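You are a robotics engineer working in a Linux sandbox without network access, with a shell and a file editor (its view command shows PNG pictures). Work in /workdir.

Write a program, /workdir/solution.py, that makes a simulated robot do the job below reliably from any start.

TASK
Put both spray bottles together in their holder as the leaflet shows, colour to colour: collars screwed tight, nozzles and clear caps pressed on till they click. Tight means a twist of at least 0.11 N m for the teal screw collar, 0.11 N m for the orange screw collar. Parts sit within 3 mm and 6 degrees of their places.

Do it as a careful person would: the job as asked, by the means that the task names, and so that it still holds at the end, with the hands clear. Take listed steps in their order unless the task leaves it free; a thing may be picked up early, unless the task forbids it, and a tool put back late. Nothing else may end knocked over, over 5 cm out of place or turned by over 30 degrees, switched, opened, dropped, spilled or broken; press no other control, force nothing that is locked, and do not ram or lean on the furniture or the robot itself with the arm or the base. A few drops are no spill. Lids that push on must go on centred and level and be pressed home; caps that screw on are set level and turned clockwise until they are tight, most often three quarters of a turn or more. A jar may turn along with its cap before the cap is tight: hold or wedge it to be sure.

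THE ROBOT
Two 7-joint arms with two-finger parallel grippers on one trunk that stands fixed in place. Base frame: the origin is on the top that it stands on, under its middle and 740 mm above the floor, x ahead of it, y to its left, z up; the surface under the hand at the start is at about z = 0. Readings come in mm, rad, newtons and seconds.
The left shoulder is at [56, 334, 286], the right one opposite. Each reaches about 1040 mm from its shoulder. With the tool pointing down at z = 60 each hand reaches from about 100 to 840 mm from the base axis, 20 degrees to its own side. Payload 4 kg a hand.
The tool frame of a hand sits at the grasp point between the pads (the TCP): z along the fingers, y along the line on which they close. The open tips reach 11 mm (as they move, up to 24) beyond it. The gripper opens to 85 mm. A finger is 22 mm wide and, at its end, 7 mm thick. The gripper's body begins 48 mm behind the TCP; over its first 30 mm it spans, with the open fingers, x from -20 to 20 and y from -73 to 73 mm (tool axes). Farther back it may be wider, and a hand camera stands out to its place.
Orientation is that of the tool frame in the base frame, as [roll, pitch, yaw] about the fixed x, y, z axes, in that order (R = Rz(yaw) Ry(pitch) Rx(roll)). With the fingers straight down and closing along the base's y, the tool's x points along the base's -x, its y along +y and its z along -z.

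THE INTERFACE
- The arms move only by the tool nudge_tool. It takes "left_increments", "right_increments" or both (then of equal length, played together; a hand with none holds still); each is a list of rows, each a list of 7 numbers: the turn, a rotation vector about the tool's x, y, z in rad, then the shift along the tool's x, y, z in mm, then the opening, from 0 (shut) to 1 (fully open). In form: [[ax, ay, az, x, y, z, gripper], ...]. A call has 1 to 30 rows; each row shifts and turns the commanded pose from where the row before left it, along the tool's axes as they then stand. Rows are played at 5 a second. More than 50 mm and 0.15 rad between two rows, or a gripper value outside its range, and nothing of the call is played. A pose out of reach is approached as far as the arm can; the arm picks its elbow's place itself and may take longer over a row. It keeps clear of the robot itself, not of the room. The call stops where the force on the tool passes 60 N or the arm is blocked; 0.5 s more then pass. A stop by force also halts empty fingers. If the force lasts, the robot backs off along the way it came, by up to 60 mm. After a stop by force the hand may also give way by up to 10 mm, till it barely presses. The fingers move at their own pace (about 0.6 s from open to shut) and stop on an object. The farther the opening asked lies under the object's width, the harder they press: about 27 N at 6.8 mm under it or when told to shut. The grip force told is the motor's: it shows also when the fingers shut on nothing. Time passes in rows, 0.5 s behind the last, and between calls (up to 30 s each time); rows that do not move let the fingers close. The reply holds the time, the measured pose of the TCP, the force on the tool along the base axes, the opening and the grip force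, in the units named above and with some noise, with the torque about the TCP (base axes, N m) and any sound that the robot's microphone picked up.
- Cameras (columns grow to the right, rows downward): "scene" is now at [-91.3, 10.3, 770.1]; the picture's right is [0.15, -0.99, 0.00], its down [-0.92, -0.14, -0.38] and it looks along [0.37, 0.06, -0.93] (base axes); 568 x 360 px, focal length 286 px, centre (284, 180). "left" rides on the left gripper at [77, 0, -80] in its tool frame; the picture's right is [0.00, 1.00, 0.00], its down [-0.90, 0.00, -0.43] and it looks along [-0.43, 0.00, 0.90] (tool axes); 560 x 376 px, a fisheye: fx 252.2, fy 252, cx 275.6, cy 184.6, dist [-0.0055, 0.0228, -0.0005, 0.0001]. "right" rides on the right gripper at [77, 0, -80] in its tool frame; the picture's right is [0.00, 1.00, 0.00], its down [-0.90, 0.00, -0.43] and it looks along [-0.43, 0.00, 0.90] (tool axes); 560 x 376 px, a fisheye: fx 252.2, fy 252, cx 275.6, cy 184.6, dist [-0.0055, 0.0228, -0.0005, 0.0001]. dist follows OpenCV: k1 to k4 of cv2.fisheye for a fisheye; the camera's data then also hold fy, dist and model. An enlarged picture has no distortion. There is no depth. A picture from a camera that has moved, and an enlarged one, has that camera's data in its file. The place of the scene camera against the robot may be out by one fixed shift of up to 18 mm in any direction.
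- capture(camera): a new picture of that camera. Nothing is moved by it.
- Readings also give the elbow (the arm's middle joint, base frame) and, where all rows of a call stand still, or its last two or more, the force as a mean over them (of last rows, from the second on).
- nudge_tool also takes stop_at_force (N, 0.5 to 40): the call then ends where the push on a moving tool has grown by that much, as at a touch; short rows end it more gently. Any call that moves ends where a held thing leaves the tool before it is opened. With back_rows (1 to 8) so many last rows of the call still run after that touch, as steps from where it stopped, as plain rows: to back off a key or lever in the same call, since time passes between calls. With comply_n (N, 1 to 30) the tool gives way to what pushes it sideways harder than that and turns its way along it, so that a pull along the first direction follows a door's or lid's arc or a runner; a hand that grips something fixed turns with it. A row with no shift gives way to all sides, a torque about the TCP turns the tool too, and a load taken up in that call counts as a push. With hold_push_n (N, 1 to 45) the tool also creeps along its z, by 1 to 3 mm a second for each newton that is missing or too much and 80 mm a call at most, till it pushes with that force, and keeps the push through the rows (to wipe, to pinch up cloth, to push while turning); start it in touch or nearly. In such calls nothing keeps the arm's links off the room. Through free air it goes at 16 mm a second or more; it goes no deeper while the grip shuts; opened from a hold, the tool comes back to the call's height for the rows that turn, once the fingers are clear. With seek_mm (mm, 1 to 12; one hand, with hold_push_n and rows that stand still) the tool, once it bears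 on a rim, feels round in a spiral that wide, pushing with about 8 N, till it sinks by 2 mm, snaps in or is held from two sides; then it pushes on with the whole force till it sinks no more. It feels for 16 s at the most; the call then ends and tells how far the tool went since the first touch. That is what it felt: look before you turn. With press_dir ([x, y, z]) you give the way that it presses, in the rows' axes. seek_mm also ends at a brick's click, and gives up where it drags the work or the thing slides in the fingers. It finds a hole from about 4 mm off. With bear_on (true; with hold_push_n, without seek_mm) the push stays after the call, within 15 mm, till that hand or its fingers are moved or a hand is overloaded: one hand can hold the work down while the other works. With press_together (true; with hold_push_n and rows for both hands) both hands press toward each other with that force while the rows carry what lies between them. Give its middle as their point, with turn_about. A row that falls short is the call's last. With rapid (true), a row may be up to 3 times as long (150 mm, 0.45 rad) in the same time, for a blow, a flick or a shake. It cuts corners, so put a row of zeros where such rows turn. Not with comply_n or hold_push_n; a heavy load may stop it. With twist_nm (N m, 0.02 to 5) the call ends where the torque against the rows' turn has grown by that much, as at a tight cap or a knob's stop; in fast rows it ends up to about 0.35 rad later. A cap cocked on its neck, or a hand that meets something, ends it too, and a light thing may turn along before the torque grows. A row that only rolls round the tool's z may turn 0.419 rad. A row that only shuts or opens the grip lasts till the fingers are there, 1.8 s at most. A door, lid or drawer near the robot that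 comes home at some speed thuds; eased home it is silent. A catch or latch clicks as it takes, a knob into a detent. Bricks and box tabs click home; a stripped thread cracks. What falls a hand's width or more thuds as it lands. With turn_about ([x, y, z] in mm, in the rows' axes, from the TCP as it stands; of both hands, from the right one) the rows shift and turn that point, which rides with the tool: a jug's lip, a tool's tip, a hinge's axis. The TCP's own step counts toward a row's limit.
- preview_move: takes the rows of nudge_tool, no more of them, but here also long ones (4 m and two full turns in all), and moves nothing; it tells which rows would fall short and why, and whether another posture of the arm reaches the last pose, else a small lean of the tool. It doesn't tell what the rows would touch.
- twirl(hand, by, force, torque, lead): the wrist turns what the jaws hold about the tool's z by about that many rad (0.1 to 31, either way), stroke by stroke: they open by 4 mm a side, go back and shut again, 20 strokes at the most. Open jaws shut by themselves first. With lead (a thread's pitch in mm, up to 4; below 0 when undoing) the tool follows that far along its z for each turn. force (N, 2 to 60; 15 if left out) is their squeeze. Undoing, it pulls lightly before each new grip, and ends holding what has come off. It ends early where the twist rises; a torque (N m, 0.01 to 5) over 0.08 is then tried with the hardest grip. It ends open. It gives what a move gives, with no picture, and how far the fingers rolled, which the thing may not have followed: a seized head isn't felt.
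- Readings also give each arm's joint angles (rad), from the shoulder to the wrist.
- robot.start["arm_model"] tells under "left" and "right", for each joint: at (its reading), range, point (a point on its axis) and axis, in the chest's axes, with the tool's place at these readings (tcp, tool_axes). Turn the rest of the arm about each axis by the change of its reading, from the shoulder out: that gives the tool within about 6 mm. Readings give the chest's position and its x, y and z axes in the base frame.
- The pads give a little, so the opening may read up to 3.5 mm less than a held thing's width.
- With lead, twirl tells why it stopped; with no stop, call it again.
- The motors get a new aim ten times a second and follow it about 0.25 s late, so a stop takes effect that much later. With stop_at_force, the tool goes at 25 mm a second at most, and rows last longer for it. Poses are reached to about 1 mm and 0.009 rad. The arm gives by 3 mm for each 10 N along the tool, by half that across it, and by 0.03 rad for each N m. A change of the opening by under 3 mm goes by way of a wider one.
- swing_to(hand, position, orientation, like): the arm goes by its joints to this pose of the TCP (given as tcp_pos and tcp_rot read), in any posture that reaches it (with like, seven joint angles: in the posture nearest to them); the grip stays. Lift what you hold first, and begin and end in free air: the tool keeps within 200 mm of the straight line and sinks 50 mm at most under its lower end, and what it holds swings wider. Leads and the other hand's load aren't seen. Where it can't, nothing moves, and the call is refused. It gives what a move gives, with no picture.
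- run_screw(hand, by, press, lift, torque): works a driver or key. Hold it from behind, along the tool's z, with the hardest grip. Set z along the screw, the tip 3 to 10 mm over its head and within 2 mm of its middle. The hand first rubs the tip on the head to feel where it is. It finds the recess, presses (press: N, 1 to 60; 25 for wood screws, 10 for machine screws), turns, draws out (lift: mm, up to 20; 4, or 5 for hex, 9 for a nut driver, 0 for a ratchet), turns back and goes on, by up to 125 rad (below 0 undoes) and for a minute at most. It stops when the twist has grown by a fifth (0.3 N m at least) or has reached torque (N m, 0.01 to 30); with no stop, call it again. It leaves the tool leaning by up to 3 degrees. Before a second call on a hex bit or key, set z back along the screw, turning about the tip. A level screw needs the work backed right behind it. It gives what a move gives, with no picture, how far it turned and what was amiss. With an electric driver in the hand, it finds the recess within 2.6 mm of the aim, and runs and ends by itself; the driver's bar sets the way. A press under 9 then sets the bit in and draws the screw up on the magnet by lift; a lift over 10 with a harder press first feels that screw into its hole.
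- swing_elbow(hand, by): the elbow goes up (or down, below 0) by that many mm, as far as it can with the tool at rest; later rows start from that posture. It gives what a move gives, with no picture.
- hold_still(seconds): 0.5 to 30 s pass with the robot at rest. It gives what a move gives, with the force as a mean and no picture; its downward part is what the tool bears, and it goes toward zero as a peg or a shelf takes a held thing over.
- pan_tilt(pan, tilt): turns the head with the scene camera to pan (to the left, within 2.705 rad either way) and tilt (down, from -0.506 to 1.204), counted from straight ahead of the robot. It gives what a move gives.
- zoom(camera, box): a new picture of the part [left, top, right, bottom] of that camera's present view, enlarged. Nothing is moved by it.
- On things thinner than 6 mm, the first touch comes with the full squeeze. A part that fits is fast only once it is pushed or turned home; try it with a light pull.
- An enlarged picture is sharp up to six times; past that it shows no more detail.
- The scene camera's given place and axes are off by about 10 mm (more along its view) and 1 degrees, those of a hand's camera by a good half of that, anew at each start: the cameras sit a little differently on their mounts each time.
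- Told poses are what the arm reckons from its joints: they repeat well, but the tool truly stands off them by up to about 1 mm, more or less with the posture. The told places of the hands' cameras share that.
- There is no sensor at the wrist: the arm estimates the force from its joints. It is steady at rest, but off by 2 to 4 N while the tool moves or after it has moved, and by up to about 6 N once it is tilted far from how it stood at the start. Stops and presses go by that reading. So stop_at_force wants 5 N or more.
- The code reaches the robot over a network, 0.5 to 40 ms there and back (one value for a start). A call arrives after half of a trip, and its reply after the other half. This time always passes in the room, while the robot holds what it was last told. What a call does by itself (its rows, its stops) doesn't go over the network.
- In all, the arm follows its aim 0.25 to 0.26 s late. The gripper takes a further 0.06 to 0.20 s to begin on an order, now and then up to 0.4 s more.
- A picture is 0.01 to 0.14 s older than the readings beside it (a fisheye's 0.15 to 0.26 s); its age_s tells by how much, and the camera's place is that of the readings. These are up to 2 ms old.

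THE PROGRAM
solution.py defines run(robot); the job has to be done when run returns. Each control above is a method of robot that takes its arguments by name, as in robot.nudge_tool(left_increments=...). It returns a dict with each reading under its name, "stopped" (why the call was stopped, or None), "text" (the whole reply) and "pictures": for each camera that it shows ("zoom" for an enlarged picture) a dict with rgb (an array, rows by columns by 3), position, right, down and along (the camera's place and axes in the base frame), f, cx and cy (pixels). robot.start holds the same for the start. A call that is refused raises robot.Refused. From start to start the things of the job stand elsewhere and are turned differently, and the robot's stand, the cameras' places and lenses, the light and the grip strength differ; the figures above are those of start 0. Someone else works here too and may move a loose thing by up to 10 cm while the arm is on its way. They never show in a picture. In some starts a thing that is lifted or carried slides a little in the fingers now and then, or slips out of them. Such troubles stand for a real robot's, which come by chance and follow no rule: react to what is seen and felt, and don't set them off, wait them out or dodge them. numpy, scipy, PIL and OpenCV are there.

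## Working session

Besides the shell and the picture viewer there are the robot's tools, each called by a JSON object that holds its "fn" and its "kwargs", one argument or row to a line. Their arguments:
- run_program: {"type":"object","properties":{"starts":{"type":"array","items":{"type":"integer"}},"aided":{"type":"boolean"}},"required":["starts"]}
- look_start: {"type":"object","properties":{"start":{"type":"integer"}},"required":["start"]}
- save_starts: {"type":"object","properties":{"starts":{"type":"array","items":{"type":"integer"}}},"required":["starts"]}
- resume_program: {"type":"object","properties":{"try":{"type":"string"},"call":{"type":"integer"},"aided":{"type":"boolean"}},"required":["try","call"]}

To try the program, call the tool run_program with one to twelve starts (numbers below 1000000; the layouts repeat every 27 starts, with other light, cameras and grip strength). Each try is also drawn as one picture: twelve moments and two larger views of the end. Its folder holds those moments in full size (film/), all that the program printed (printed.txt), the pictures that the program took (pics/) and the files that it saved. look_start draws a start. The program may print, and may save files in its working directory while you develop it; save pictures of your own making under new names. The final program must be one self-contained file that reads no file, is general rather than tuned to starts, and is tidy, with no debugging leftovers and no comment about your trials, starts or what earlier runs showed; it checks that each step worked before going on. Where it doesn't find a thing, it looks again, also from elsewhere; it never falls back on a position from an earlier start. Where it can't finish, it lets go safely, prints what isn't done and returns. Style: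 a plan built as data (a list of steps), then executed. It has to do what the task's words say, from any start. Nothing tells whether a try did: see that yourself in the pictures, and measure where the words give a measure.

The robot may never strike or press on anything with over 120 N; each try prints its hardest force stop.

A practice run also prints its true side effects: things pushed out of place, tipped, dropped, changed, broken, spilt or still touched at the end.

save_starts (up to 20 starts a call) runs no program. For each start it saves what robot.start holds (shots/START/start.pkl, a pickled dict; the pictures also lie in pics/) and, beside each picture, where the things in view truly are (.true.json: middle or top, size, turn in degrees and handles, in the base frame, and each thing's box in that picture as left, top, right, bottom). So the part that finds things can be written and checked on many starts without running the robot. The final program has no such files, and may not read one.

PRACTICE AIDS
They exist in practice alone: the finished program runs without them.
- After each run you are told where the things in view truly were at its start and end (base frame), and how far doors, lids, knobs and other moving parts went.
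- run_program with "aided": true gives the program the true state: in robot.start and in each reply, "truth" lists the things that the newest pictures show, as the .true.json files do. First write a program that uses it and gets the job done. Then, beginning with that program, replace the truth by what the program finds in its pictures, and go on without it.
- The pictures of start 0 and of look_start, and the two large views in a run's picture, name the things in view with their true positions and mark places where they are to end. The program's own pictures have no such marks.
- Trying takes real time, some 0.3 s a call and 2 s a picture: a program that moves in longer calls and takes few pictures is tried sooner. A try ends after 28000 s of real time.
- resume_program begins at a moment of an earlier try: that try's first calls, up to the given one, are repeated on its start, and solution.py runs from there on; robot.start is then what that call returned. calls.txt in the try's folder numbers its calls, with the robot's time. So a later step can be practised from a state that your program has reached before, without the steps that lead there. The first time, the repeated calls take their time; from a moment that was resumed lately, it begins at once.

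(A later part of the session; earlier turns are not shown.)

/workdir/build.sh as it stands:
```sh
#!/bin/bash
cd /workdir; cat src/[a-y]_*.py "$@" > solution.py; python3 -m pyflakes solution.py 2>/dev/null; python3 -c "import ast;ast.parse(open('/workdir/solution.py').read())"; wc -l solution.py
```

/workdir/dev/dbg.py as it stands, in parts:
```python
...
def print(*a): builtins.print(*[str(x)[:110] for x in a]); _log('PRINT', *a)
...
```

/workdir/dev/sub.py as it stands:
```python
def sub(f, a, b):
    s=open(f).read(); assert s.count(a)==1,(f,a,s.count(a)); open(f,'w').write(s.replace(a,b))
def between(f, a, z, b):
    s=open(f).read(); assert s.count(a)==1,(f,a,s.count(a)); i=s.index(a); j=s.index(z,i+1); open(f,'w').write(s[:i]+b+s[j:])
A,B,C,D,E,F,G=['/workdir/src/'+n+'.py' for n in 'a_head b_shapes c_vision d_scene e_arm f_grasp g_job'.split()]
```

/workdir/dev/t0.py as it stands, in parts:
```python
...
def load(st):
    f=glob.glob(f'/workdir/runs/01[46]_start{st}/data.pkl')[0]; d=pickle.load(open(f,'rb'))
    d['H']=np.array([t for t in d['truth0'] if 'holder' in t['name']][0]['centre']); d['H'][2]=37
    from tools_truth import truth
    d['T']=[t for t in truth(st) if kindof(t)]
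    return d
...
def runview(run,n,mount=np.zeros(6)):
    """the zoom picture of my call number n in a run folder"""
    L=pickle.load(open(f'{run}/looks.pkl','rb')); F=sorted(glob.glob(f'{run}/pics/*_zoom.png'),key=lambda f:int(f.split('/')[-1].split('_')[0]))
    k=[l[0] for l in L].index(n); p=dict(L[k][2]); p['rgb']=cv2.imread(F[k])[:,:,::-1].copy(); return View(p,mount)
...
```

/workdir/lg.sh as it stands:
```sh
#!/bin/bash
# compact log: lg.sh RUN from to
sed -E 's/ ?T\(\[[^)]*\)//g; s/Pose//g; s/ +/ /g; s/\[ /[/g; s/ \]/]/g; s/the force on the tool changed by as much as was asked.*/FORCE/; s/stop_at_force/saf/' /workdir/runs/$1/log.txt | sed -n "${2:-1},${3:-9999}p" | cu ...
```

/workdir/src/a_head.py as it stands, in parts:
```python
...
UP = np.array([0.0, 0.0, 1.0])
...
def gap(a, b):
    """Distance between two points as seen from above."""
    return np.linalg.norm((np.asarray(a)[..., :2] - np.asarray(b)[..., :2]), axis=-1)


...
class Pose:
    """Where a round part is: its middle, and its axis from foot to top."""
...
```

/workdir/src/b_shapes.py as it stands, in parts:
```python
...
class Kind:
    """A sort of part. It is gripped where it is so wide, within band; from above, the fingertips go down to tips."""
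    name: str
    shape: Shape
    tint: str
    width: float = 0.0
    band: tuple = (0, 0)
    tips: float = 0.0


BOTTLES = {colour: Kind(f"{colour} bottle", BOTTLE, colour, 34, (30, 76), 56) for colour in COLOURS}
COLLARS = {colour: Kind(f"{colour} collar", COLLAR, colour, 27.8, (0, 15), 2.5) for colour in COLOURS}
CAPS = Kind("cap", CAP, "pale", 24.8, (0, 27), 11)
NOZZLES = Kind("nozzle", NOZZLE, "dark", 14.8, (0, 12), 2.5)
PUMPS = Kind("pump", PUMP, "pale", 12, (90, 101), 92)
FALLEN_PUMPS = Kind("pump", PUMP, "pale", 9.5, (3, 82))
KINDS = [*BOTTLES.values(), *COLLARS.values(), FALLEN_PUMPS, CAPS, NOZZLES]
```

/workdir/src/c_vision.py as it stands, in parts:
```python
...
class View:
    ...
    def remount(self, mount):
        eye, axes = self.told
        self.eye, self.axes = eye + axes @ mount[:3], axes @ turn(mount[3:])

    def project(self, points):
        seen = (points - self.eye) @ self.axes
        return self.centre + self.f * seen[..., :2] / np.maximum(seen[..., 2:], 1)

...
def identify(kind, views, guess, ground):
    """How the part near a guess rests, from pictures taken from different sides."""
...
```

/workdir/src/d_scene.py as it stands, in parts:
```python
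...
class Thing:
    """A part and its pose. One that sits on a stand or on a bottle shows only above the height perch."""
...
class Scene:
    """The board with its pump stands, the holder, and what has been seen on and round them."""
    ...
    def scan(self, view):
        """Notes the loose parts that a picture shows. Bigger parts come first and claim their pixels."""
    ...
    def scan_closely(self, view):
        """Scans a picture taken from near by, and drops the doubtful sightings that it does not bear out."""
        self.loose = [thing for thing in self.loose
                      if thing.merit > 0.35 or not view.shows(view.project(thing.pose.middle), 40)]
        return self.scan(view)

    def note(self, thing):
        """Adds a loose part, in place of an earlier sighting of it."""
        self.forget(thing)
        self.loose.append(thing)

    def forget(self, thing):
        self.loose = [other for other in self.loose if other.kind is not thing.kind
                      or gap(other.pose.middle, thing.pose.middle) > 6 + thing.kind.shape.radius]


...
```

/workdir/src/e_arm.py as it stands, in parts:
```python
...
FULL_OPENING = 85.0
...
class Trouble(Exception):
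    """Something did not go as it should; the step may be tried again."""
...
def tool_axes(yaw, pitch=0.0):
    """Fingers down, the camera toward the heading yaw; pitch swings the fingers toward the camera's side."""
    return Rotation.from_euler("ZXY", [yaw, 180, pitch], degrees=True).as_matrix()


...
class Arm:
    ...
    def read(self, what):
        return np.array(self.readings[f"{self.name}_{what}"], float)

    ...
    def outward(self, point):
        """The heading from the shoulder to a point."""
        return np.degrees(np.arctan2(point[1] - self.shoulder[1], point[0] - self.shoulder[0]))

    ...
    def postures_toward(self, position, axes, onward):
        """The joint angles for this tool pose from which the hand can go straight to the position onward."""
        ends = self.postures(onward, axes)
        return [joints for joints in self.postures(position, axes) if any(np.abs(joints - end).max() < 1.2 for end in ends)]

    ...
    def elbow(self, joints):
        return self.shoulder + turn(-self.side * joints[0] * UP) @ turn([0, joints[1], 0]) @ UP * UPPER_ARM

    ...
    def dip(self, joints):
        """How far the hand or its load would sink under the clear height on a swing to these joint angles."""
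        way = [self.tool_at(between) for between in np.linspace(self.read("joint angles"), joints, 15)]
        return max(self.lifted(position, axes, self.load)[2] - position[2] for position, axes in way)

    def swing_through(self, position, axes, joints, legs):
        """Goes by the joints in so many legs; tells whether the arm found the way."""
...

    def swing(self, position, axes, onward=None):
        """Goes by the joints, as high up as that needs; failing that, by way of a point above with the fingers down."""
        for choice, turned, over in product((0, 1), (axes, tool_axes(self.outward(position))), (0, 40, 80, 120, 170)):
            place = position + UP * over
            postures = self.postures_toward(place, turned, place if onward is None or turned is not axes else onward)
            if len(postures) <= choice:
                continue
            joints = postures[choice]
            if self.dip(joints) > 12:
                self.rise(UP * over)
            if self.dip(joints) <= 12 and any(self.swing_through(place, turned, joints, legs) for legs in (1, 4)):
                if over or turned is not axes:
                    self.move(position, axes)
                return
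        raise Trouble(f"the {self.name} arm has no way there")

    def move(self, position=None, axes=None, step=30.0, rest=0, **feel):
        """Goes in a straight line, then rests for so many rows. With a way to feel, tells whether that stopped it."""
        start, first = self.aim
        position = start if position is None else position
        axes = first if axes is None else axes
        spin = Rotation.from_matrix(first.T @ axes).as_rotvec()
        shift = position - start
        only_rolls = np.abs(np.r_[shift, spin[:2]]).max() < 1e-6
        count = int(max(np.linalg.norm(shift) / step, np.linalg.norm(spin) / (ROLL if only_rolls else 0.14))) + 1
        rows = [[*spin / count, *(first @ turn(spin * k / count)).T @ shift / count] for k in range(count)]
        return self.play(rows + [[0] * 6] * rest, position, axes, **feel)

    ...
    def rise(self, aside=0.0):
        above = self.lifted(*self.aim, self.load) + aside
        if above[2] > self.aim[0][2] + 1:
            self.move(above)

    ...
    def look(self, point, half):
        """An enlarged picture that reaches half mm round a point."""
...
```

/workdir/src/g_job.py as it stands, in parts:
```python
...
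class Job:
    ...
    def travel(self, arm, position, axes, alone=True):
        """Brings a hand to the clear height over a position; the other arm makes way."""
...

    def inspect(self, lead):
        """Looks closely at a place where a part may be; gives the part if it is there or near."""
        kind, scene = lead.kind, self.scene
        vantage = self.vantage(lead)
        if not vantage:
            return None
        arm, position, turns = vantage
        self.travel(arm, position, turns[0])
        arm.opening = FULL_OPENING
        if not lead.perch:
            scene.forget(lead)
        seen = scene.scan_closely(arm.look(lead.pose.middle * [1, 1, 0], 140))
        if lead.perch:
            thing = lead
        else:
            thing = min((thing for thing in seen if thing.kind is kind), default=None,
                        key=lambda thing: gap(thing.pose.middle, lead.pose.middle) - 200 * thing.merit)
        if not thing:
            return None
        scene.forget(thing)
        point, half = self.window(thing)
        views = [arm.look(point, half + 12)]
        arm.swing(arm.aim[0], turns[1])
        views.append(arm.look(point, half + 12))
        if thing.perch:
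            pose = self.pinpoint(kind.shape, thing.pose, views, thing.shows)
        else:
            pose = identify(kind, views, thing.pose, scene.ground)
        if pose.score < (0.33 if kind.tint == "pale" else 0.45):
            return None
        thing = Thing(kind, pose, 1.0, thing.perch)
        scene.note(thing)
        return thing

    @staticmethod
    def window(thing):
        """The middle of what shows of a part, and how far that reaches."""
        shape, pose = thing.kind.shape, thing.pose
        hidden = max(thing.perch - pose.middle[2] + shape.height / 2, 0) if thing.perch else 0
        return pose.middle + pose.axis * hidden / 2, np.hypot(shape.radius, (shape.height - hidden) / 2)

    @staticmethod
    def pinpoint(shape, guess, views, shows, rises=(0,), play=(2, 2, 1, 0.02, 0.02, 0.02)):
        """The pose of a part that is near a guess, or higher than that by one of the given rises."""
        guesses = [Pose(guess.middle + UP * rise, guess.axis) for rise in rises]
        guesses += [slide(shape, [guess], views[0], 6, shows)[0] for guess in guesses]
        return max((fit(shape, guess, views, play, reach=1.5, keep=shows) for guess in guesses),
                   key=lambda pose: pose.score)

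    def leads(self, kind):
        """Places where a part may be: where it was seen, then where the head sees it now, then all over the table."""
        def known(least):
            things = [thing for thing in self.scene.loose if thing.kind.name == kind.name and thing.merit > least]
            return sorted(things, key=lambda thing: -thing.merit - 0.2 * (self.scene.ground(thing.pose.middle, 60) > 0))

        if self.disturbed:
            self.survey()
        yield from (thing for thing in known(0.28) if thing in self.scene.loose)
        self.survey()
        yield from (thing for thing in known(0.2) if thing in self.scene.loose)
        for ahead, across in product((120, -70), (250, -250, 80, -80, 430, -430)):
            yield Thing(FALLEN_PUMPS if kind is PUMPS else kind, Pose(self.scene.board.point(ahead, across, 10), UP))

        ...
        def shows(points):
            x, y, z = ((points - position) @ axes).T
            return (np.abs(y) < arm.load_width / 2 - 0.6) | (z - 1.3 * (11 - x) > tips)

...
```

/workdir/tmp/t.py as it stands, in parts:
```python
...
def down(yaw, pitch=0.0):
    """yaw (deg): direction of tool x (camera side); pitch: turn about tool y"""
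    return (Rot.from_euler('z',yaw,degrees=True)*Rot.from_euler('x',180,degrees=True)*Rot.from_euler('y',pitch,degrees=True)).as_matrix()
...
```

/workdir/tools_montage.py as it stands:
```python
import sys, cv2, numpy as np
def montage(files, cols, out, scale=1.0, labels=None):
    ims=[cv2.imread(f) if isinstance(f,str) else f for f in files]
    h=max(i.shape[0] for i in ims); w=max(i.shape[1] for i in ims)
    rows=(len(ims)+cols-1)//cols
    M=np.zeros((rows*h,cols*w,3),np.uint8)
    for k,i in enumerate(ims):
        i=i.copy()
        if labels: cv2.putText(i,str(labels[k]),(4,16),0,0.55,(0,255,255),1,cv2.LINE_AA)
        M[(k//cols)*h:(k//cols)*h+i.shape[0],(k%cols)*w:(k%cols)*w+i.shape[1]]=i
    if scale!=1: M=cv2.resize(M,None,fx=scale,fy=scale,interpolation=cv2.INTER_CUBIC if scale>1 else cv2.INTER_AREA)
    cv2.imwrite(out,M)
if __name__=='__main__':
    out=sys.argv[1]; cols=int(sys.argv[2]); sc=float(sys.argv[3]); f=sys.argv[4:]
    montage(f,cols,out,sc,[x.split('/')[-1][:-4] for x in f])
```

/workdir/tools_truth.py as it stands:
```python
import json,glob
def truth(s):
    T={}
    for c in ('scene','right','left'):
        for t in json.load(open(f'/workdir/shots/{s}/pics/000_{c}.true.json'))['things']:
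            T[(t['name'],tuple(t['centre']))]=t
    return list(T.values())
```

```bash
cd /workdir && for r in 033_start38 034_start38 035_start36 035_start42; do ./lg.sh $r | grep "inspect" | grep -E "pump.*t(8|9)[0-9]" | cut -c1-200; done; ./lg.sh 035_start64 | sed -n 196,236p | cut -c1-230; ./lg.sh 035_start34 | grep -B6 -A3 "blocked" | cut -c1-220
```

```text
 492.0 #308 inspect pump ([211.53 236.47 11.79] t80.5 h37 s0.74) m0.61 -> pump ([210.08 235.13 11.5] t79.9 h37 s0.68) m1.00
 489.3 #308 inspect pump ([211.5 236.44 11.84] t80.5 h37 s0.74) m0.62 -> pump ([210.15 235.06 11.02] t80.0 h37 s0.69) m1.00
 528.3 #333 inspect pump ([281.47 314.83 18.] t90.0 h-4 s0.00) m2.00 -> pump ([282.2 313.18 14.39] t85.8 h-5 s0.67) m1.00
 388.3 #242 inspect pump ([343.28 -33.99 15.07] t84.3 h70 s0.61) m0.45 -> pump ([343.12 -34.31 13.94] t86.2 h69 s0.67) m1.00
 432.2 #267 inspect pump ([280.27 -126.6 18.] t90.0 h-2 s0.00) m2.00 -> pump ([279.21 -126.77 14.96] t85.9 h-3 s0.72) m1.00
 362.6 #219 inspect pump ([301.67 39.96 14.99] t84.9 h-116 s0.59) m0.42 -> pump ([291.1 33.13 31.29] t67.7 h-124 s0.76) m1.00
 411.8 #245 inspect pump ([371.43 4.96 18.] t90.0 h-133 s0.00) m2.00 -> pump ([372.04 6.29 15.28] t86.8 h-132 s0.74) m1.00
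1060.1 #629 look_at_stack left orange Top134.5 ([235.32 46.4 136.93] t0.6 h-29 s0.36)
1078.1 #636 inspect nozzle ([282.12 736.16 5.37] t84.8 h-91 s0.49) m1.00 -> nozzle ([286.9 736.07 7.73] t85.3 h-90 s0.48) m1.00
1078.1 #636 choose_grasp Grasp(left [286.91 749.7 27.05] x[0. 0.98 -0.17] z[-0. -0.17 -0.98] o22 c305)
1084.4 #640 lastlook ([286.95 736.79 7.73] t85.3 h-90 s0.30) shift [0.05 0.72 -0.]
1087.8 #643 left [286.8 750.1 26.2] F [0.8, 0.0, 3.0] w 21.2 g 0.0 {'saf': 8} 
1088.7 #644 left [286.5 750.2 27.4] F [-0.2, 0.6, 4.0] w 4.8 g 0.0 
1089.8 #645 left [286.5 750.2 27.3] F [-0.5, 0.2, 3.7] w 21.6 g 0.0 
1089.8 #645 PRINT press a nozzle onto the orange bottle: the fingers missed the nozzle
1101.6 #652 look_at_stack left orange Top134.5 ([247.77 49.66 133.75] t0.4 h50 s0.21)
1110.0 #658 look_at_stack left orange Top134.5 ([235.2 46.2 137.27] t0.4 h-51 s0.36)
1128.7 #665 inspect nozzle ([286.9 736.07 7.73] t85.3 h-90 s0.48) m1.00 -> nozzle ([288.19 736.22 8.38] t85.6 h-90 s0.49) m1.00
1128.7 #665 choose_grasp Grasp(left [288.2 739.02 27.81] x[0. 0.94 0.34] z[0. 0.34 -0.94] o22 c301)
1135.8 #669 lastlook ([288.41 736.55 8.38] t85.6 h-90 s0.31) shift [0.22 0.33 -0.]
1139.2 #672 left [288.2 739. 27.4] F [-0.5, 1.2, 0.4] w 21.6 g 0.0 {'saf': 8} 
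1140.1 #673 left [288.2 739. 27.3] F [-0.4, 0.9, 0.6] w 5.2 g 0.0 
1141.0 #674 left [288.2 739. 27.3] F [-0.1, 0.8, 0.4] w 22.1 g 0.0 
1141.0 #674 PRINT press a nozzle onto the orange bottle: the fingers missed the nozzle
1152.4 #681 look_at_stack left orange Top134.5 ([247.54 50.74 137.05] t0.6 h22 s0.20)
1160.7 #687 look_at_stack left orange Top134.5 ([235.37 46.39 136.84] t0.4 h-48 s0.36)
1178.9 #694 inspect nozzle ([288.19 736.22 8.38] t85.6 h-90 s0.49) m1.00 -> nozzle ([286.95 735.85 7.18] t85.5 h-90 s0.49) m1.00
1178.9 #694 choose_grasp Grasp(left [286.96 742.47 27.05] x[-0. -0.98 -0.17] z[0. 0.17 -0.98] o22 c331)
1193.1 #698 lastlook ([286.96 735.48 7.18] t85.5 h-90 s0.11) shift [0. -0.38 -0.]
1193.1 #698 PRINT press a nozzle onto the orange bottle: the nozzle is no longer where it was
1209.2 #705 look_at_stack left orange Top134.5 ([247.97 49.56 134.76] t1.2 h5 s0.24)
1217.5 #711 look_at_stack left orange Top134.5 ([235.22 46.29 137.14] t0.6 h-35 s0.35)
1234.6 #718 inspect nozzle ([286.95 735.85 7.18] t85.5 h-90 s0.49) m1.00 -> nozzle ([286.95 735.88 7.51] t86.0 h-90 s0.49) m1.00
1234.6 #718 choose_grasp Grasp(left [286.87 749.51 27.05] x[-0.01 0.98 -0.17] z[0. -0.17 -0.98] o22 c345)
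1240.2 #722 lastlook ([286.95 736.43 7.5] t86.0 h-90 s0.30) shift [-0. 0.55 -0.]
1243.6 #725 left [286.7 749.4 27.] F [0.9, -1.4, 0.8] w 21.6 g 0.0 {'saf': 8} 
1244.5 #726 left [286.7 749.4 27.2] F [1.1, -1.1, 1.4] w 5.2 g 0.1 
1245.6 #727 left [286.7 749.4 27.1] F [1.0, -1.1, 1.8] w 22.1 g 0.0 
1245.6 #727 PRINT press a nozzle onto the orange bottle: the fingers missed the nozzle
1257.5 #734 look_at_stack left orange Top134.5 ([247.64 48.54 135.49] t0.4 h46 s0.21)
1265.8 #740 look_at_stack left orange Top134.5 ([235.12 46.36 137.1] t0.8 h-40 s0.36)
1283.6 #747 inspect nozzle ([286.95 735.88 7.51] t86.0 h-90 s0.49) m1.00 -> nozzle ([281.16 735.97 6.03] t84.4 h-91 s0.48) m1.00
1283.6 #747 choose_grasp Grasp(left [281.27 742.59 27.05] x[0.02 0.98 0.17] z[0. 0.17 -0.98] o22 c346)
1289.6 #751 lastlook ([281.41 736.87 6.03] t84.4 h-91 s0.35) shift [0.24 0.9 -0.]
1292.8 #754 left [281.7 743.6 26.9] F [0.3, 0.2, 2.0] w 22.1 g 0.0 {'saf': 8} 
1293.7 #755 left [281.7 743.5 26.8] F [-0.3, 0.1, 1.9] w 6.1 g 0.0 
1294.6 #756 left [281.6 743.5 26.8] F [-0.2, 0.3, 1.9] w 22.1 g 0.1 
1294.6 #756 PRINT press a nozzle onto the orange bottle: the fingers missed the nozzle
 763.8 #490 lastlook ([286.22 -376.42 7.4] t90.0 h-95 s0.84) shift [-0.64 -0.31 -0.]
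 766.9 #493 right [285.1 -384.3 29.1] F [0.6, 0.3, 0.0] w 31.6 g 0.0 {'saf': 8} 
 768.0 #494 right [285.1 -384.3 29.1] F [0.7, 0.6, -0.2] w 14.4 g 20.0 
 770.6 #497 look_at_load ([-0.04 0. 23.11] t110.0 h0 s0.84) -> ([-0.18 -0.29 21.97] t110.0 h0 s0.83) world ([286.71 -377.07 188.22] t90.0 h-95 s0.83)
 770.6 #497 choose_grasp Grasp(right [420.05 5.62 35.5] x[0.71 0.71 0.] z[0. -0. -1.] o32 c10)
 770.6 #497 choose_resting_place [[419.67 -13.31 32.03] [0.03 0.87 -0.5] nozzle ([420.05 5.62 15.5] t0.0 h0 s0.00) m2.00]
 779.4 #504 right [418.6 0.2 200.7] F [-1.4, 2.5, -2.2] w 14.4 g 19.7 ['the right upper arm leant on something, up to 44 N', 'stopped in row 10 (right hand): the arm was blocked (upper arm o
 779.4 #504 PRINT press a nozzle onto the orange bottle: the right arm fell short (stopped in row 10 (right hand): the arm was blocked (upper arm on something outside); the commanded pose is
 781.0 #507 look_at_load ([-0.18 -0.29 21.97] t110.0 h0 s0.83) -> ([-0.11 0.45 24.54] t109.9 h0 s0.85) world ([420.12 20.54 188.59] t12.4 h86 s0.85)
 781.0 #507 choose_grasp Grasp(right [420.29 85.62 35.5] x[0.71 0.71 0.] z[0. -0. -1.] o32 c11)
 781.0 #507 choose_resting_place [[421.35 64.44 32.03] [-0.06 0.86 -0.5] nozzle ([420.29 85.62 15.5] t0.0 h0 s0.00) m2.00]
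```

```bash
cd /workdir && awk '$1>=494 && $1<=512' runs/035_start34/elbow.txt | sed -E 's/ +/ /g' | cut -c1-200; ./lg.sh 035_start34 | grep -E "REFUSED|tune" | cut -c1-250; grep -l "leant" runs/03*/log.txt; grep -h "leant" runs/035_start34/log.txt | cut -c1-500; ls runs/035_start34/film
```

```text
494 nudge right [ 285.1 -384.3 29.1] [-3.14 0.35 -1.65] E [ 231.9 -498.1 631. ] J [-0.75 0.61 -0.15 2.44 -0.66 0.35 -0.38]
495 nudge right [ 285.6 -384.8 209.2] [-3.14 0.35 -1.65] E [ 82.8 -351.9 704.9] J [-0.59 0.07 0.06 2.21 -0.34 1.08 -0.81]
496 nudge right [ 285.8 -384.7 208.8] [ 3.14 0.35 -1.65] E [ 82.8 -351.9 704.9] J [-0.59 0.07 0.06 2.21 -0.34 1.07 -0.81]
498 nudge right [ 285.3 -385. 249.3] [-3.14 0.35 -1.65] E [ 58.7 -335.9 707. ] J [-0.58 0. 0.06 2.12 -0.31 1.22 -0.87]
503 swing right [419.7 -12.6 201.7] [ 3.14 -0. 0.72] E [ 214.9 -203.9 655.9] J [ 0.71 0.5 -0.02 1.55 0.01 1.09 -0.02]
504 nudge right [418.6 0.2 200.7] [-3.14 -1.01 1.52] E [ 346. -527. 522.9] J [-0.58 0.99 -1.25 2.13 -0.21 0.15 1.47]
505 nudge right [418.7 -0.1 201.9] [-3.14 -1.01 1.52] E [ 344.9 -527.2 524.1] J [-0.58 0.98 -1.25 2.12 -0.21 0.16 1.47]
506 nudge right [418.7 -0.1 201.8] [-3.14 -1.01 1.52] E [ 346.1 -527.1 524. ] J [-0.58 0.98 -1.25 2.12 -0.21 0.16 1.47]
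508 nudge right [419.1 0.2 242.6] [-3.14 -1. 1.52] E [ 318.1 -523.9 556. ] J [-0.61 0.89 -1.31 2.09 -0.24 0.25 1.42]
509 nudge right [419. 0. 282.7] [-3.14 -1. 1.52] E [ 289.9 -519.9 583.1] J [-0.66 0.8 -1.37 2.04 -0.27 0.35 1.36]
 41.3 #29 tune [[-0.54 -4.36 6.72 0. 0.01 0.] [[289.73 40.74 37.] [289.54 -49.25 37.]]]
 70.0 #50 tune [[-4.85 -1.36 -1.61 -0. -0. 0.] [[290.66 40.52 37.] [290.09 -49.46 37.]]]
runs/031_start3/log.txt
runs/035_start34/log.txt
 779.4 #504    right [418.6   0.2 200.7] F [-1.4, 2.5, -2.2] w 14.4 g 19.7  ['the right upper arm leant on something, up to 44 N', 'stopped in row 10 (right hand): the arm was blocked (upper arm on something outside); the commanded pose is now the measured one']
00_0s.png
01_35s.png
02_96s.png
03_124s.png
04_172s.png
05_246s.png
06_343s.png
07_483s.png
08_663s.png
09_764s.png
10_895s.png
11_1008s.png
```

```bash
cd /workdir && sed -n 497,506p runs/035_start34/calls.txt | cut -c1-200; ./lg.sh 035_start34 | grep -A2 -B2 "leant" | cut -c1-330 | head; awk '$1>=509 && $1<=522' runs/035_start34/elbow.txt | sed -E 's/ +/ /g' | cut -c1-200; diff <(sed -n '/def swing/,/def move/p' runs/035_start34/solution.py) <(sed -n '/def swing/,/def move/p' src/e_arm.py) | head -60
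```

```text
497 770.6 s zoom
498 771.7 s nudge_tool
499 775.8 s swing_to
500 779.4 s nudge_tool
501 780.1 s nudge_tool
502 781.0 s nudge_tool
503 781.0 s zoom
504 782.1 s nudge_tool
505 783.0 s nudge_tool
506 783.9 s nudge_tool
 770.6 #497 choose_grasp Grasp(right [420.05 5.62 35.5] x[0.71 0.71 0.] z[0. -0. -1.] o32 c10)
 770.6 #497 choose_resting_place [[419.67 -13.31 32.03] [0.03 0.87 -0.5] nozzle ([420.05 5.62 15.5] t0.0 h0 s0.00) m2.00]
 779.4 #504 right [418.6 0.2 200.7] F [-1.4, 2.5, -2.2] w 14.4 g 19.7 ['the right upper arm leant on something, up to 44 N', 'stopped in row 10 (right hand): the arm was blocked (upper arm o
 779.4 #504 PRINT press a nozzle onto the orange bottle: the right arm fell short (stopped in row 10 (right hand): the arm was blocked (upper arm on something outside); the commanded pose is
 781.0 #507 look_at_load ([-0.18 -0.29 21.97] t110.0 h0 s0.83) -> ([-0.11 0.45 24.54] t109.9 h0 s0.85) world ([420.12 20.54 188.59] t12.4 h86 s0.85)
509 nudge right [419. 0. 282.7] [-3.14 -1. 1.52] E [ 289.9 -519.9 583.1] J [-0.66 0.8 -1.37 2.04 -0.27 0.35 1.36]
513 nudge right [419.7 -0.7 321.9] [-3.14 -1. 1.51] E [ 263. -516.1 604. ] J [-0.7 0.73 -1.42 1.97 -0.29 0.46 1.31]
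514 swing right [421. 64.2 320.9] [-3.14 0. 0.83] E [ 215.8 -173.2 644. ] J [ 0.81 0.56 -0.03 1.06 0.01 1.53 -0.01]
515 nudge right [421.3 64.1 202.6] [-3.14 -1.05 1.63] E [ 387. -474. 508.] J [-0.39 1.03 -1.19 1.98 -0.35 0.23 1.65]
516 nudge right [421.7 64.1 44.2] [-3.13 -1.05 1.63] E [ 448.2 -477.8 352.1] J [-0.34 1.43 -1.06 1.97 -0.15 0.03 1.8 ]
517 nudge right [421.5 64.1 44.4] [-3.13 -1.05 1.63] E [ 447.9 -478.1 352.9] J [-0.34 1.42 -1.06 1.97 -0.15 0.03 1.8 ]
518 nudge right [421.4 64.1 32.6] [-3.13 -1.05 1.63] E [ 450.1 -477.9 340.9] J [-0.34 1.45 -1.04 1.96 -0.14 0.02 1.81]
519 nudge right [421.4 64. 32.5] [-3.13 -1.05 1.63] E [ 450. -477.9 340.1] J [-0.34 1.45 -1.04 1.96 -0.14 0.02 1.81]
520 nudge right [421.1 64.5 52.4] [-3.13 -1.05 1.63] E [ 447. -476.8 361. ] J [-0.34 1.41 -1.06 1.97 -0.15 0.04 1.78]
521 nudge right [421.4 64.3 202.4] [-3.13 -1.04 1.63] E [ 386. -472.1 512.1] J [-0.38 1.02 -1.18 1.98 -0.37 0.24 1.65]
522 nudge right [421.4 64.7 242.3] [-3.14 -1.04 1.63] E [ 360.9 -469. 544.9] J [-0.4 0.92 -1.21 1.95 -0.39 0.32 1.59]
0a1,13
>     def swing_through(self, position, axes, joints, legs):
>         """Goes by the joints in so many legs; tells whether the arm found the way."""
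>         for left in range(legs, 0, -1):
>             like = joints + (self.read("joint angles") - joints) * (left - 1) / left
>             place, turned = self.tool_at(like) if left > 1 else (position, axes)
>             try:
>                 reply = self.call("swing_to", hand=self.name, position=place.tolist(), like=like.tolist(),
>                                   orientation=Rotation.from_matrix(turned).as_euler("xyz").tolist())
>             except self.robot.Refused:
>                 return False
>             self.arrive(reply, place, turned)
>         return True
> 
3,4c16
<         start = self.aim[0]
<         for turned, over in product((axes, tool_axes(self.outward(position))), (0, 40, 80, 120, 170)):
---
>         for choice, turned, over in product((0, 1), (axes, tool_axes(self.outward(position))), (0, 40, 80, 120, 170)):
6,8c18,19
<             joints = self.posture(place, turned, position if onward is None else onward) if turned is axes \
<                 else self.posture(place, turned, place)
<             if joints is None:
---
>             postures = self.postures_toward(place, turned, place if onward is None or turned is not axes else onward)
>             if len(postures) <= choice:
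10,11c21
<             if self.dip(joints) > 12 and self.aim[0][2] < start[2] + over - 5:
<                 self.move(start + UP * over)
---
>             joints = postures[choice]
13,22c23,27
<                 continue
<             try:
<                 reply = self.call("swing_to", hand=self.name, position=place.tolist(), like=joints.tolist(),
<                                   orientation=Rotation.from_matrix(turned).as_euler("xyz").tolist())
<             except self.robot.Refused:
<                 continue
<             self.arrive(reply, place, turned)
<             if over or turned is not axes:
<                 self.move(position, axes)
<             return
---
>                 self.rise(UP * over)
>             if self.dip(joints) <= 12 and any(self.swing_through(place, turned, joints, legs) for legs in (1, 4)):
>                 if over or turned is not axes:
>                     self.move(position, axes)
>                 return
```

```bash
cd /workdir && cat > dev/wall.py <<'E'
import sys,re,glob,pickle,numpy as np
for run in sys.argv[1:]:
  for d in sorted(glob.glob('/workdir/runs/'+run+'*')):
    st=sorted(glob.glob(d+'/state_*.pkl'))
    if not st: continue
    y0=pickle.load(open(st[0],'rb'))[3].mean(0)[1]
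    R=[]
    for l in open(d+'/elbow.txt'):
        if ' right ' in l:
            e=np.array(re.search(r'E \[([^\]]*)\]',l).group(1).split(),float); R.append((round(e[1]-y0+620),l.split()[0]))
    R.sort(); print(d.split('/')[-1],'y0 %.0f'%y0,R[:3])
E
python3 dev/wall.py 032 035
```

```text
032_start27 y0 95 [(188, '544'), (188, '545'), (189, '666')]
032_start30 y0 95 [(173, '625'), (173, '626'), (180, '621')]
032_start37 y0 95 [(189, '261'), (190, '2'), (190, '87')]
032_start38 y0 145 [(123, '56'), (123, '57'), (124, '52')]
032_start40 y0 -55 [(235, '129'), (235, '130'), (237, '128')]
032_start41 y0 95 [(171, '409'), (171, '410'), (175, '405')]
032_start44 y0 145 [(141, '236'), (141, '708'), (142, '2')]
032_start50 y0 45 [(239, '631'), (240, '2'), (240, '499')]
035_start33 y0 45 [(240, '87'), (241, '195'), (241, '205')]
035_start34 y0 -4 [(97, '504'), (97, '505'), (97, '506')]
035_start35 y0 -5 [(264, '56'), (264, '57'), (265, '53')]
035_start36 y0 44 [(226, '625'), (228, '626'), (233, '621')]
035_start39 y0 -5 [(259, '56'), (259, '57'), (260, '52')]
035_start42 y0 -5 [(239, '627'), (239, '628'), (250, '622')]
035_start43 y0 145 [(140, '211'), (140, '523'), (141, '87')]
035_start55 y0 -55 [(322, '206'), (322, '207'), (326, '211')]
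035_start56 y0 95 [(190, '226'), (191, '2'), (191, '521')]
035_start58 y0 -55 [(244, '564'), (244, '565'), (264, '559')]
035_start64 y0 94 [(163, '573'), (163, '574'), (191, '2')]
035_start71 y0 144 [(140, '2'), (141, '236'), (141, '336')]
```

```bash
cd /workdir && cat > tmp/ed.py <<'E'
exec(open('dev/sub.py').read())
between(E, "    def swing(self, position, axes, onward=None):", "    def move(", '''    def swing_over(self, position, axes, onward):
        """Goes by the joints, as high up as that needs, and then straight down; tells whether there was a way."""
        for choice, over in product((0, 1), (0, 40, 80, 120, 170)):
            place = position + UP * over
            for joints in self.postures_toward(place, axes, onward)[choice:choice + 1]:
                if self.dip(joints) > 12:
                    self.rise(UP * over)
                if self.dip(joints) <= 12 and any(self.swing_through(place, axes, joints, legs) for legs in (1, 4)):
                    if over:
                        self.move(position)
                    return True
        return False

    def swing(self, position, axes, onward=None):
        """Goes by the joints; failing that, by way of a point before the shoulder with the fingers down."""
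        onward, before = position if onward is None else onward, self.shoulder + [300, -100 * self.side, 50]
        if not self.swing_over(position, axes, onward) and not (
                self.swing_over(before, tool_axes(self.outward(before)), before) and self.swing_over(position, axes, onward)):
            raise Trouble(f"the {self.name} arm has no way there")

''')
between(G, "    def inspect(self, lead):", "    @staticmethod\n    def window", '''    def inspect(self, lead):
        """Looks closely at a place where a part may be; gives the part if it is there or near."""
        kind, scene = lead.kind, self.scene
        vantage = self.vantage(lead)
        if not vantage:
            return None
        arm, position, turns = vantage
        self.travel(arm, position, turns[0])
        arm.opening = FULL_OPENING
        if not lead.perch:
            scene.forget(lead)
        seen = scene.scan_closely(arm.look(lead.pose.middle * [1, 1, 0], 140))
        suspects = [thing for thing in seen if thing.kind is kind and not lead.perch]
        if lead.merit > 0.35 and all(gap(thing.pose.middle, lead.pose.middle) > 12 for thing in suspects):
            suspects.append(lead)
        for thing in sorted(suspects, key=lambda thing: gap(thing.pose.middle, lead.pose.middle) - 200 * thing.merit)[:3]:
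            scene.forget(thing)
            point, half = self.window(thing)
            views = [arm.look(point, half + 12)]
            turns.reverse()
            arm.swing(arm.aim[0], turns[0])
            views.append(arm.look(point, half + 12))
            if thing.perch:
                pose = self.pinpoint(kind.shape, thing.pose, views, thing.shows)
            else:
                pose = identify(kind, views, thing.pose, scene.ground)
            if pose.score > kind.sure * (0.75 if thing.perch else 1):
                scene.note(Thing(kind, pose, 1.0, thing.perch))
                return scene.loose[-1]
        return None

''')
sub(G, "Pose(self.scene.board.point(ahead, across, 10), UP))", "Pose(self.scene.board.point(ahead, across, 10), UP), 0)")
sub(B, '''    """A sort of part. It is gripped where it is so wide, within band; from above, the fingertips go down to tips."""
    name: str
    shape: Shape
    tint: str
    width: float = 0.0
''', '''    """A sort of part. Seen from near by, at least the share sure of its edges shows.

    It is gripped where it is so wide, within band; from above, the fingertips go down to tips."""
    name: str
    shape: Shape
    tint: str
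    sure: float = 0.5
    width: float = 0.0
''')
sub(B, "BOTTLE, colour, 34,", "BOTTLE, colour, 0.48, 34,")
sub(B, "COLLAR, colour, 27.8,", "COLLAR, colour, 0.5, 27.8,")
sub(B, 'CAP, "pale", 24.8', 'CAP, "pale", 0.38, 24.8')
sub(B, 'NOZZLE, "dark", 14.8', 'NOZZLE, "dark", 0.55, 14.8')
sub(B, 'PUMP, "pale", 12,', 'PUMP, "pale", 0.48, 12,')
sub(B, 'PUMP, "pale", 9.5,', 'PUMP, "pale", 0.48, 9.5,')
sub(D, '''        """Scans a picture taken from near by, and drops the doubtful sightings that it does not bear out."""
        self.loose = [thing for thing in self.loose
                      if thing.merit > 0.35 or not view.shows(view.project(thing.pose.middle), 40)]
''', '''        """Scans a picture taken from near by. Shadows may pass for nozzles from afar: doubtful ones have to show anew."""
        self.loose = [thing for thing in self.loose if thing.kind is not NOZZLES or thing.merit > 0.35
                      or not view.shows(view.project(thing.pose.middle), 40)]
''')
E
python3 tmp/ed.py; ./lg.sh 035_start64 | grep -n "STEP" | cut -c1-120; ./lg.sh 035_start64 | sed -n '/STEP press a nozzle onto the orange/,+14p' | cut -c1-250; grep -h "tea towel" runs/03*/log.txt | head -3; cat dev/t9.py
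```

```text
1: 0.0 #0 === STEP find the holder and the parts real 0
12: 70.6 #50 === STEP stand the teal bottle in the teal ring real 177
24: 139.1 #86 === STEP stand the orange bottle in the orange ring real 296
38: 192.8 #122 === STEP put a pump into the teal bottle real 383
50: 243.8 #158 === STEP centre the pump on the teal bottle real 467
56: 259.7 #172 === STEP put a pump into the orange bottle real 495
68: 312.7 #210 === STEP centre the pump on the orange bottle real 581
74: 328.6 #224 === STEP set the teal collar on the teal bottle real 607
87: 393.7 #265 === STEP screw the teal collar tight real 708
112: 506.7 #332 === STEP set the orange collar on the orange bottle real 1035
125: 561.2 #371 === STEP screw the orange collar tight real 1127
150: 679.6 #438 === STEP press a nozzle onto the teal bottle real 1481
163: 746.4 #481 === STEP press a nozzle onto the orange bottle real 1602
237:1294.6 #756 === STEP press a cap onto the teal bottle real 2560
287:1393.2 #876 === STEP clear the hands real 2813
 746.4 #481 === STEP press a nozzle onto the orange bottle real 1602
 749.4 #484 inspect nozzle ([141.59 252.57 7.35] t88.5 h-32 s0.40) m0.35 -> None
 756.9 #493 survey [nozzle ([597.97 608.05 7.48] t96.4 h-50 s0.42) m0.23 cap ([132.77 280.57 12.58] t90.6 h178 s0.61) m0.56 cap ([378.57 -107.81 24.] t1.7 h152 s0.50) m0.26 nozzle ([304.31 4
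 789.2 #500 inspect nozzle ([267.93 480.6 6.44] t178.8 h-41 s0.66) m0.44 -> None
 803.6 #507 inspect nozzle ([597.97 608.05 7.48] t96.4 h-50 s0.42) m0.23 -> None
 817.2 #514 inspect nozzle ([362.26 345.33 10.] t0.0 h0 s0.00) m1.00 -> None
 832.3 #522 inspect nozzle ([361.23 -154.67 10.] t0.0 h0 s0.00) m1.00 -> None
 847.7 #530 inspect nozzle ([361.91 175.33 10.] t0.0 h0 s0.00) m1.00 -> None
 853.6 #533 inspect nozzle ([361.58 15.33 10.] t0.0 h0 s0.00) m1.00 -> None
 871.8 #540 inspect nozzle ([362.63 525.33 10.] t0.0 h0 s0.00) m1.00 -> nozzle ([269.35 480.31 6.5] t180.0 h58 s0.64) m1.00
 871.8 #540 choose_grasp None
 871.8 #540 PRINT press a nozzle onto the orange bottle: there is no room to grip the nozzle
 891.6 #546 look_at_stack left orange Top134.5 ([247.57 48.6 135.4] t0.2 h45 s0.21)
 900.0 #552 look_at_stack left orange Top134.5 ([235.25 46.57 137.04] t0.4 h-40 s0.36)
 908.0 #555 inspect nozzle ([269.35 480.31 6.5] t180.0 h58 s0.64) m1.00 -> None
 930.9 #643 NEWPOS teal tea towel [257. 607.   9.] None None
 930.9 #643 NEWPOS teal tea towel [257. 607.   9.] None None
 447.2 #292 NEWPOS teal tea towel [306. 657.   9.] None None
# planner on the true layouts
exec(open('dev/t0.py').read())
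from tools_truth import truth
K={k.name:k for k in KINDS}
class Fake(Arm):
    def __init__(s,name):
        s.name=name; s.side=1 if name=='left' else -1; s.shoulder=np.array([60.,330*s.side,286]); s.load=None; s.parked=False
arms=[Fake('left'),Fake('right')]
def ypr(R):
    y,_,p=Rotation.from_matrix(R).as_euler('ZXY',degrees=True); 
    return 'y%.0f p%.0f'%(np.degrees(np.arctan2(R[1,1],R[0,1]))+90,np.degrees(np.arctan2(-R[2,0],-R[2,2]))*-1)
AX=pickle.load(open('tmp/axes.pkl','rb')) if glob.glob('tmp/axes.pkl') else {}
def scene_of(st):
    T=truth(st); H=np.array([t for t in T if 'holder' in t['name']][0]['centre']); H[2]=37
    sc=Scene(np.array([H+[0,45,0],H-[0,45,0]]))
    for t in T:
        if kindof(t):
            k=K[kindof(t)]; c=np.array(t['centre']); tl=np.radians(t['tilt'])
            ax=AX.get((st,k.name,t['tilt']),UP*np.cos(tl)+np.sin(tl)*heading(t['yaw']))
            if t['tilt'] in(0,90,180): c[2]=sc.ground(c)+k.shape.drop(ax)
            sc.note(Thing(k,Pose(c,ax)))
    return sc
if __name__=='__main__':
  for st in map(int,sys.argv[1:]):
    sc=scene_of(st); out=[]
    for k in (*BOTTLES.values(),PUMPS,PUMPS,*COLLARS.values(),NOZZLES,NOZZLES,CAPS,CAPS):
        th=[t for t in sc.loose if t.kind is k][0]; txt='%s(%d,%d t%.0f)'%(k.name,*th.pose.middle[:2],th.pose.tilt); t0=time.time()
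        for i in range(4):
            g=choose_grasp(sc,arms,th); sc.forget(th)
            if not g: txt+=' NO GRASP'; break
            a=g.arm; a.load=Thing(k,th.pose.into(g.position,g.axes)); a.load_width=g.width
            txt+=' [%s %s o%.0f hold%.1f c%.0f]'%(a.name[0],ypr(g.axes),g.opening-g.width,between_pads(k,a.load.pose,g.width),g.cost)
            if fit_to_mount(a.load): break
            try: p,R,pose=choose_resting_place(sc,arms,a); pose=pose.pose
            except Trouble: txt+=' NO PLACE'; break
            lp=a.load.pose.out_of(p,R)
            txt+=' -> %s tilt%.0f fall%.1f'%(ypr(R),lp.tilt,lp.middle[2]-k.shape.drop(lp.axis)-9); th=Thing(k,pose); sc.note(th)
        if i or not g or g.cost>22: print(st,txt,'%.1fs'%(time.time()-t0))
        if k in BOTTLES.values(): sc.built.append(Thing(k,BOTTLE.standing(sc.rings[k.tint],15)))
```

```bash
cd /workdir && ls runs/035_start64/pics | sed -n 1,400p | tr '\n' ' ' | cut -c1-600; echo; cat dev/pics.py; grep -n "zoom" runs/035_start64/calls.txt | awk -F'[: ]' '$2>=470 && $2<=520{printf "%s(%s) ", $2,$3}'
```

```text
000_left.json 000_left.png 000_right.json 000_right.png 000_scene.json 000_scene.png 006_scene.json 006_scene.png 007_zoom.json 007_zoom.png 008_zoom.json 008_zoom.png 009_zoom.json 009_zoom.png 010_zoom.json 010_zoom.png 011_zoom.json 011_zoom.png 012_zoom.json 012_zoom.png 017_zoom.json 017_zoom.png 021_zoom.json 021_zoom.png 024_zoom.json 024_zoom.png 028_zoom.json 028_zoom.png 031_zoom.json 031_zoom.png 035_zoom.json 035_zoom.png 043_zoom.json 043_zoom.png 046_zoom.json 046_zoom.png 050_zoom.json 050_zoom.png 053_zoom.json 053_zoom.png 057_zoom.json 057_zoom.png 060_zoom.json 060_zoom.png 

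# pics.py RUN size n1 n2 ...: montage of the zoom pictures of those calls
exec(open('/workdir/dev/t0.py').read())
run='/workdir/runs/'+sys.argv[1]; S=int(sys.argv[2]); have=[l[0] for l in runlooks(run)]; ims=[]
for n in map(int,sys.argv[3:]):
    n=min(have,key=lambda h:abs(h-n)); im=runview(run,n).rgb[:,:,::-1]; im=cv2.resize(im,(S,S),interpolation=cv2.INTER_AREA); im=(255*(im/255.)**0.75).astype(np.uint8)
    cv2.putText(im,str(n),(3,14),0,0.5,(0,255,255),1,cv2.LINE_AA); ims.append(im)
c=min(len(ims),1300//S); ims+=[ims[0]*0]*(-len(ims)%c)
cv2.imwrite('/workdir/tmp/m.png',np.vstack([np.hstack(ims[i:i+c]) for i in range(0,len(ims),c)]))
478(743.2) 481(746.4) 484(749.4) 488(756.9) 489(757.0) 490(757.0) 491(757.0) 492(757.0) 493(757.0) 496(780.0) 497(784.1) 500(789.2) 503(794.4) 504(798.5) 507(803.6) 510(809.4) 511(812.1) 514(817.2) 518(824.8) 519(827.2) 
```

```bash
cd /workdir && python3 dev/pics.py 035_start64 320 484 496 497 500 536 537 540 555
```

```text
(no output)
```

View /workdir/tmp/m.png

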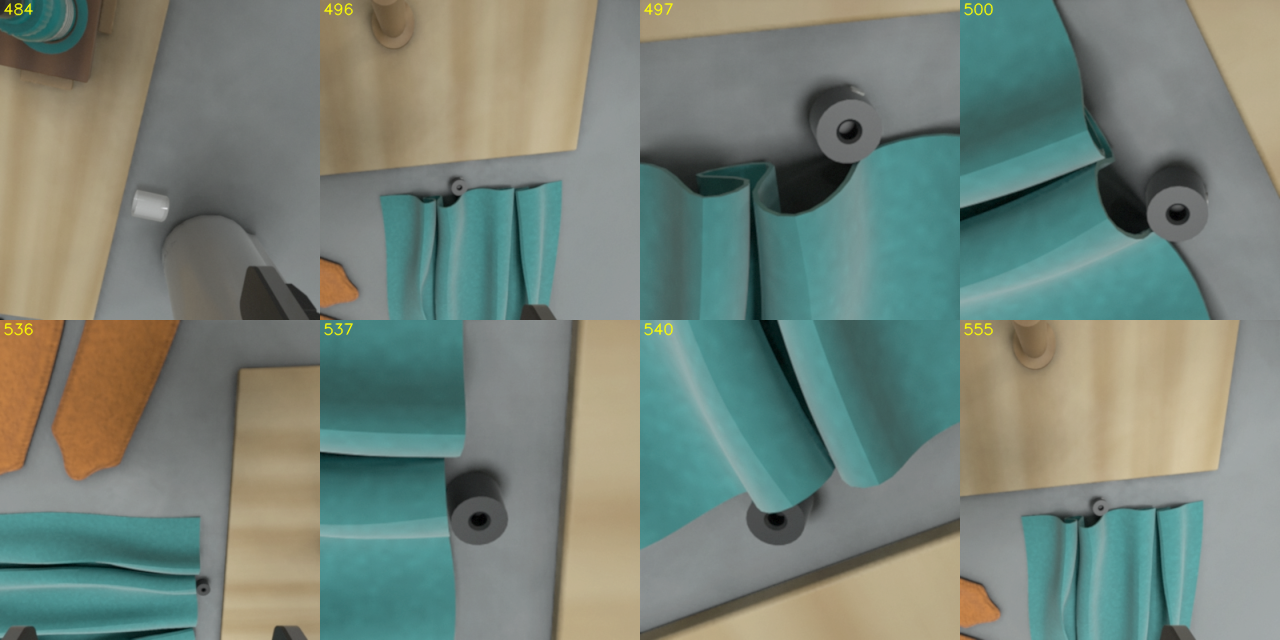

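```bash
cd /workdir && ./build.sh >/dev/null; cat dev/t0.py | head -40; cat > tmp/t.py <<'E'
exec(open('/workdir/dev/t0.py').read())
run='/workdir/runs/035_start64'
st=pickle.load(open(run+'/state_481.pkl','rb'))
sc=Scene(st[3])
V={n:runview(run,n) for n in (496,497,500,555,537,540)}
for v in V.values(): v.remount(st[2][0])
for n in (496,555):
    sc.loose=[]; print(n,[(t.kind.name,t.pose.middle.round(1),round(t.pose.tilt),round(t.pose.score,2),round(t.merit,2)) for t in sc.scan(V[n])])
for g in ([268,480.6,6.5],):
  for pair in ((497,500),(537,540)):
    p=identify(NOZZLES,[V[n] for n in pair],Pose(np.array(g),-UP),sc.ground); print(pair,p.middle,p.tilt,p.score)
E
python3 tmp/t.py
```

```text
import pickle,sys,time,glob
sys.path.insert(0,'/workdir')
from tools_montage import montage
for f in sorted(glob.glob('/workdir/src/[a-y]_*.py')): exec(compile(open(f).read(),f,'exec'))
np.set_printoptions(precision=2,suppress=True,linewidth=170)
def overlay(view,shape,pose,keep=None,crop=True,size=400,txt=''):
    _,px,n=view.trace(shape,pose,keep); c=view.project(pose.middle); h=max(np.hypot(shape.height/2,shape.radius)*1.15*view.scale(pose.middle),10) if crop else view.size[0]/2
    if crop and len(px): c=(px.min(0)+px.max(0))/2; h=(px.max(0)-px.min(0)).max()*0.62
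    if not crop: c=view.size/2
    k=size/2/h; M=np.c_[np.eye(2)*k,size/2-k*c]; im=cv2.warpAffine(view.rgb[:,:,::-1].copy(),M,(size,size),flags=cv2.INTER_CUBIC)
    im=(255*(im/255.)**0.7).astype(np.uint8)
    for p in px@M[:,:2].T+M[:,2]: cv2.circle(im,tuple(int(v) for v in p*16),14,(255,0,255),-1,cv2.LINE_AA,4)
    cv2.putText(im,txt,(3,14),0,0.5,(0,255,255),1,cv2.LINE_AA)
    return im
SH={'bottle':BOTTLE,'tube':PUMP_TOP,'collar':COLLAR,'nozzle':NOZZLE,'cap':CAP}
SH['tube']=PUMP_TOP
def kindof(t):
    n=t['name'].split(); 
    return {'bottle':n[0]+' bottle','collar':n[0]+' collar','cap':'cap','nozzle':'nozzle'}.get(n[-1]) if 'holder' not in t['name'] else None
def load(st):
    f=glob.glob(f'/workdir/runs/01[46]_start{st}/data.pkl')[0]; d=pickle.load(open(f,'rb'))
    d['H']=np.array([t for t in d['truth0'] if 'holder' in t['name']][0]['centre']); d['H'][2]=37
    from tools_truth import truth
    d['T']=[t for t in truth(st) if kindof(t)]
    return d
import json
def runview(run,n,mount=np.zeros(6)):
    """the zoom picture of my call number n in a run folder"""
    L=pickle.load(open(f'{run}/looks.pkl','rb')); F=sorted(glob.glob(f'{run}/pics/*_zoom.png'),key=lambda f:int(f.split('/')[-1].split('_')[0]))
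    k=[l[0] for l in L].index(n); p=dict(L[k][2]); p['rgb']=cv2.imread(F[k])[:,:,::-1].copy(); return View(p,mount)
def runlooks(run): return [(l[0],l[1]) for l in pickle.load(open(f'{run}/looks.pkl','rb'))]
496 [('nozzle', array([281.4, 491.6,   8.8]), 25, np.float64(0.43), np.float64(0.29))]
555 []
(497, 500) [269.56 479.65   6.5 ] 179.99999037845967 0.7857747094384759
(537, 540) [269.35 480.31   6.5 ] 179.9999901168555 0.6383390469460861
```

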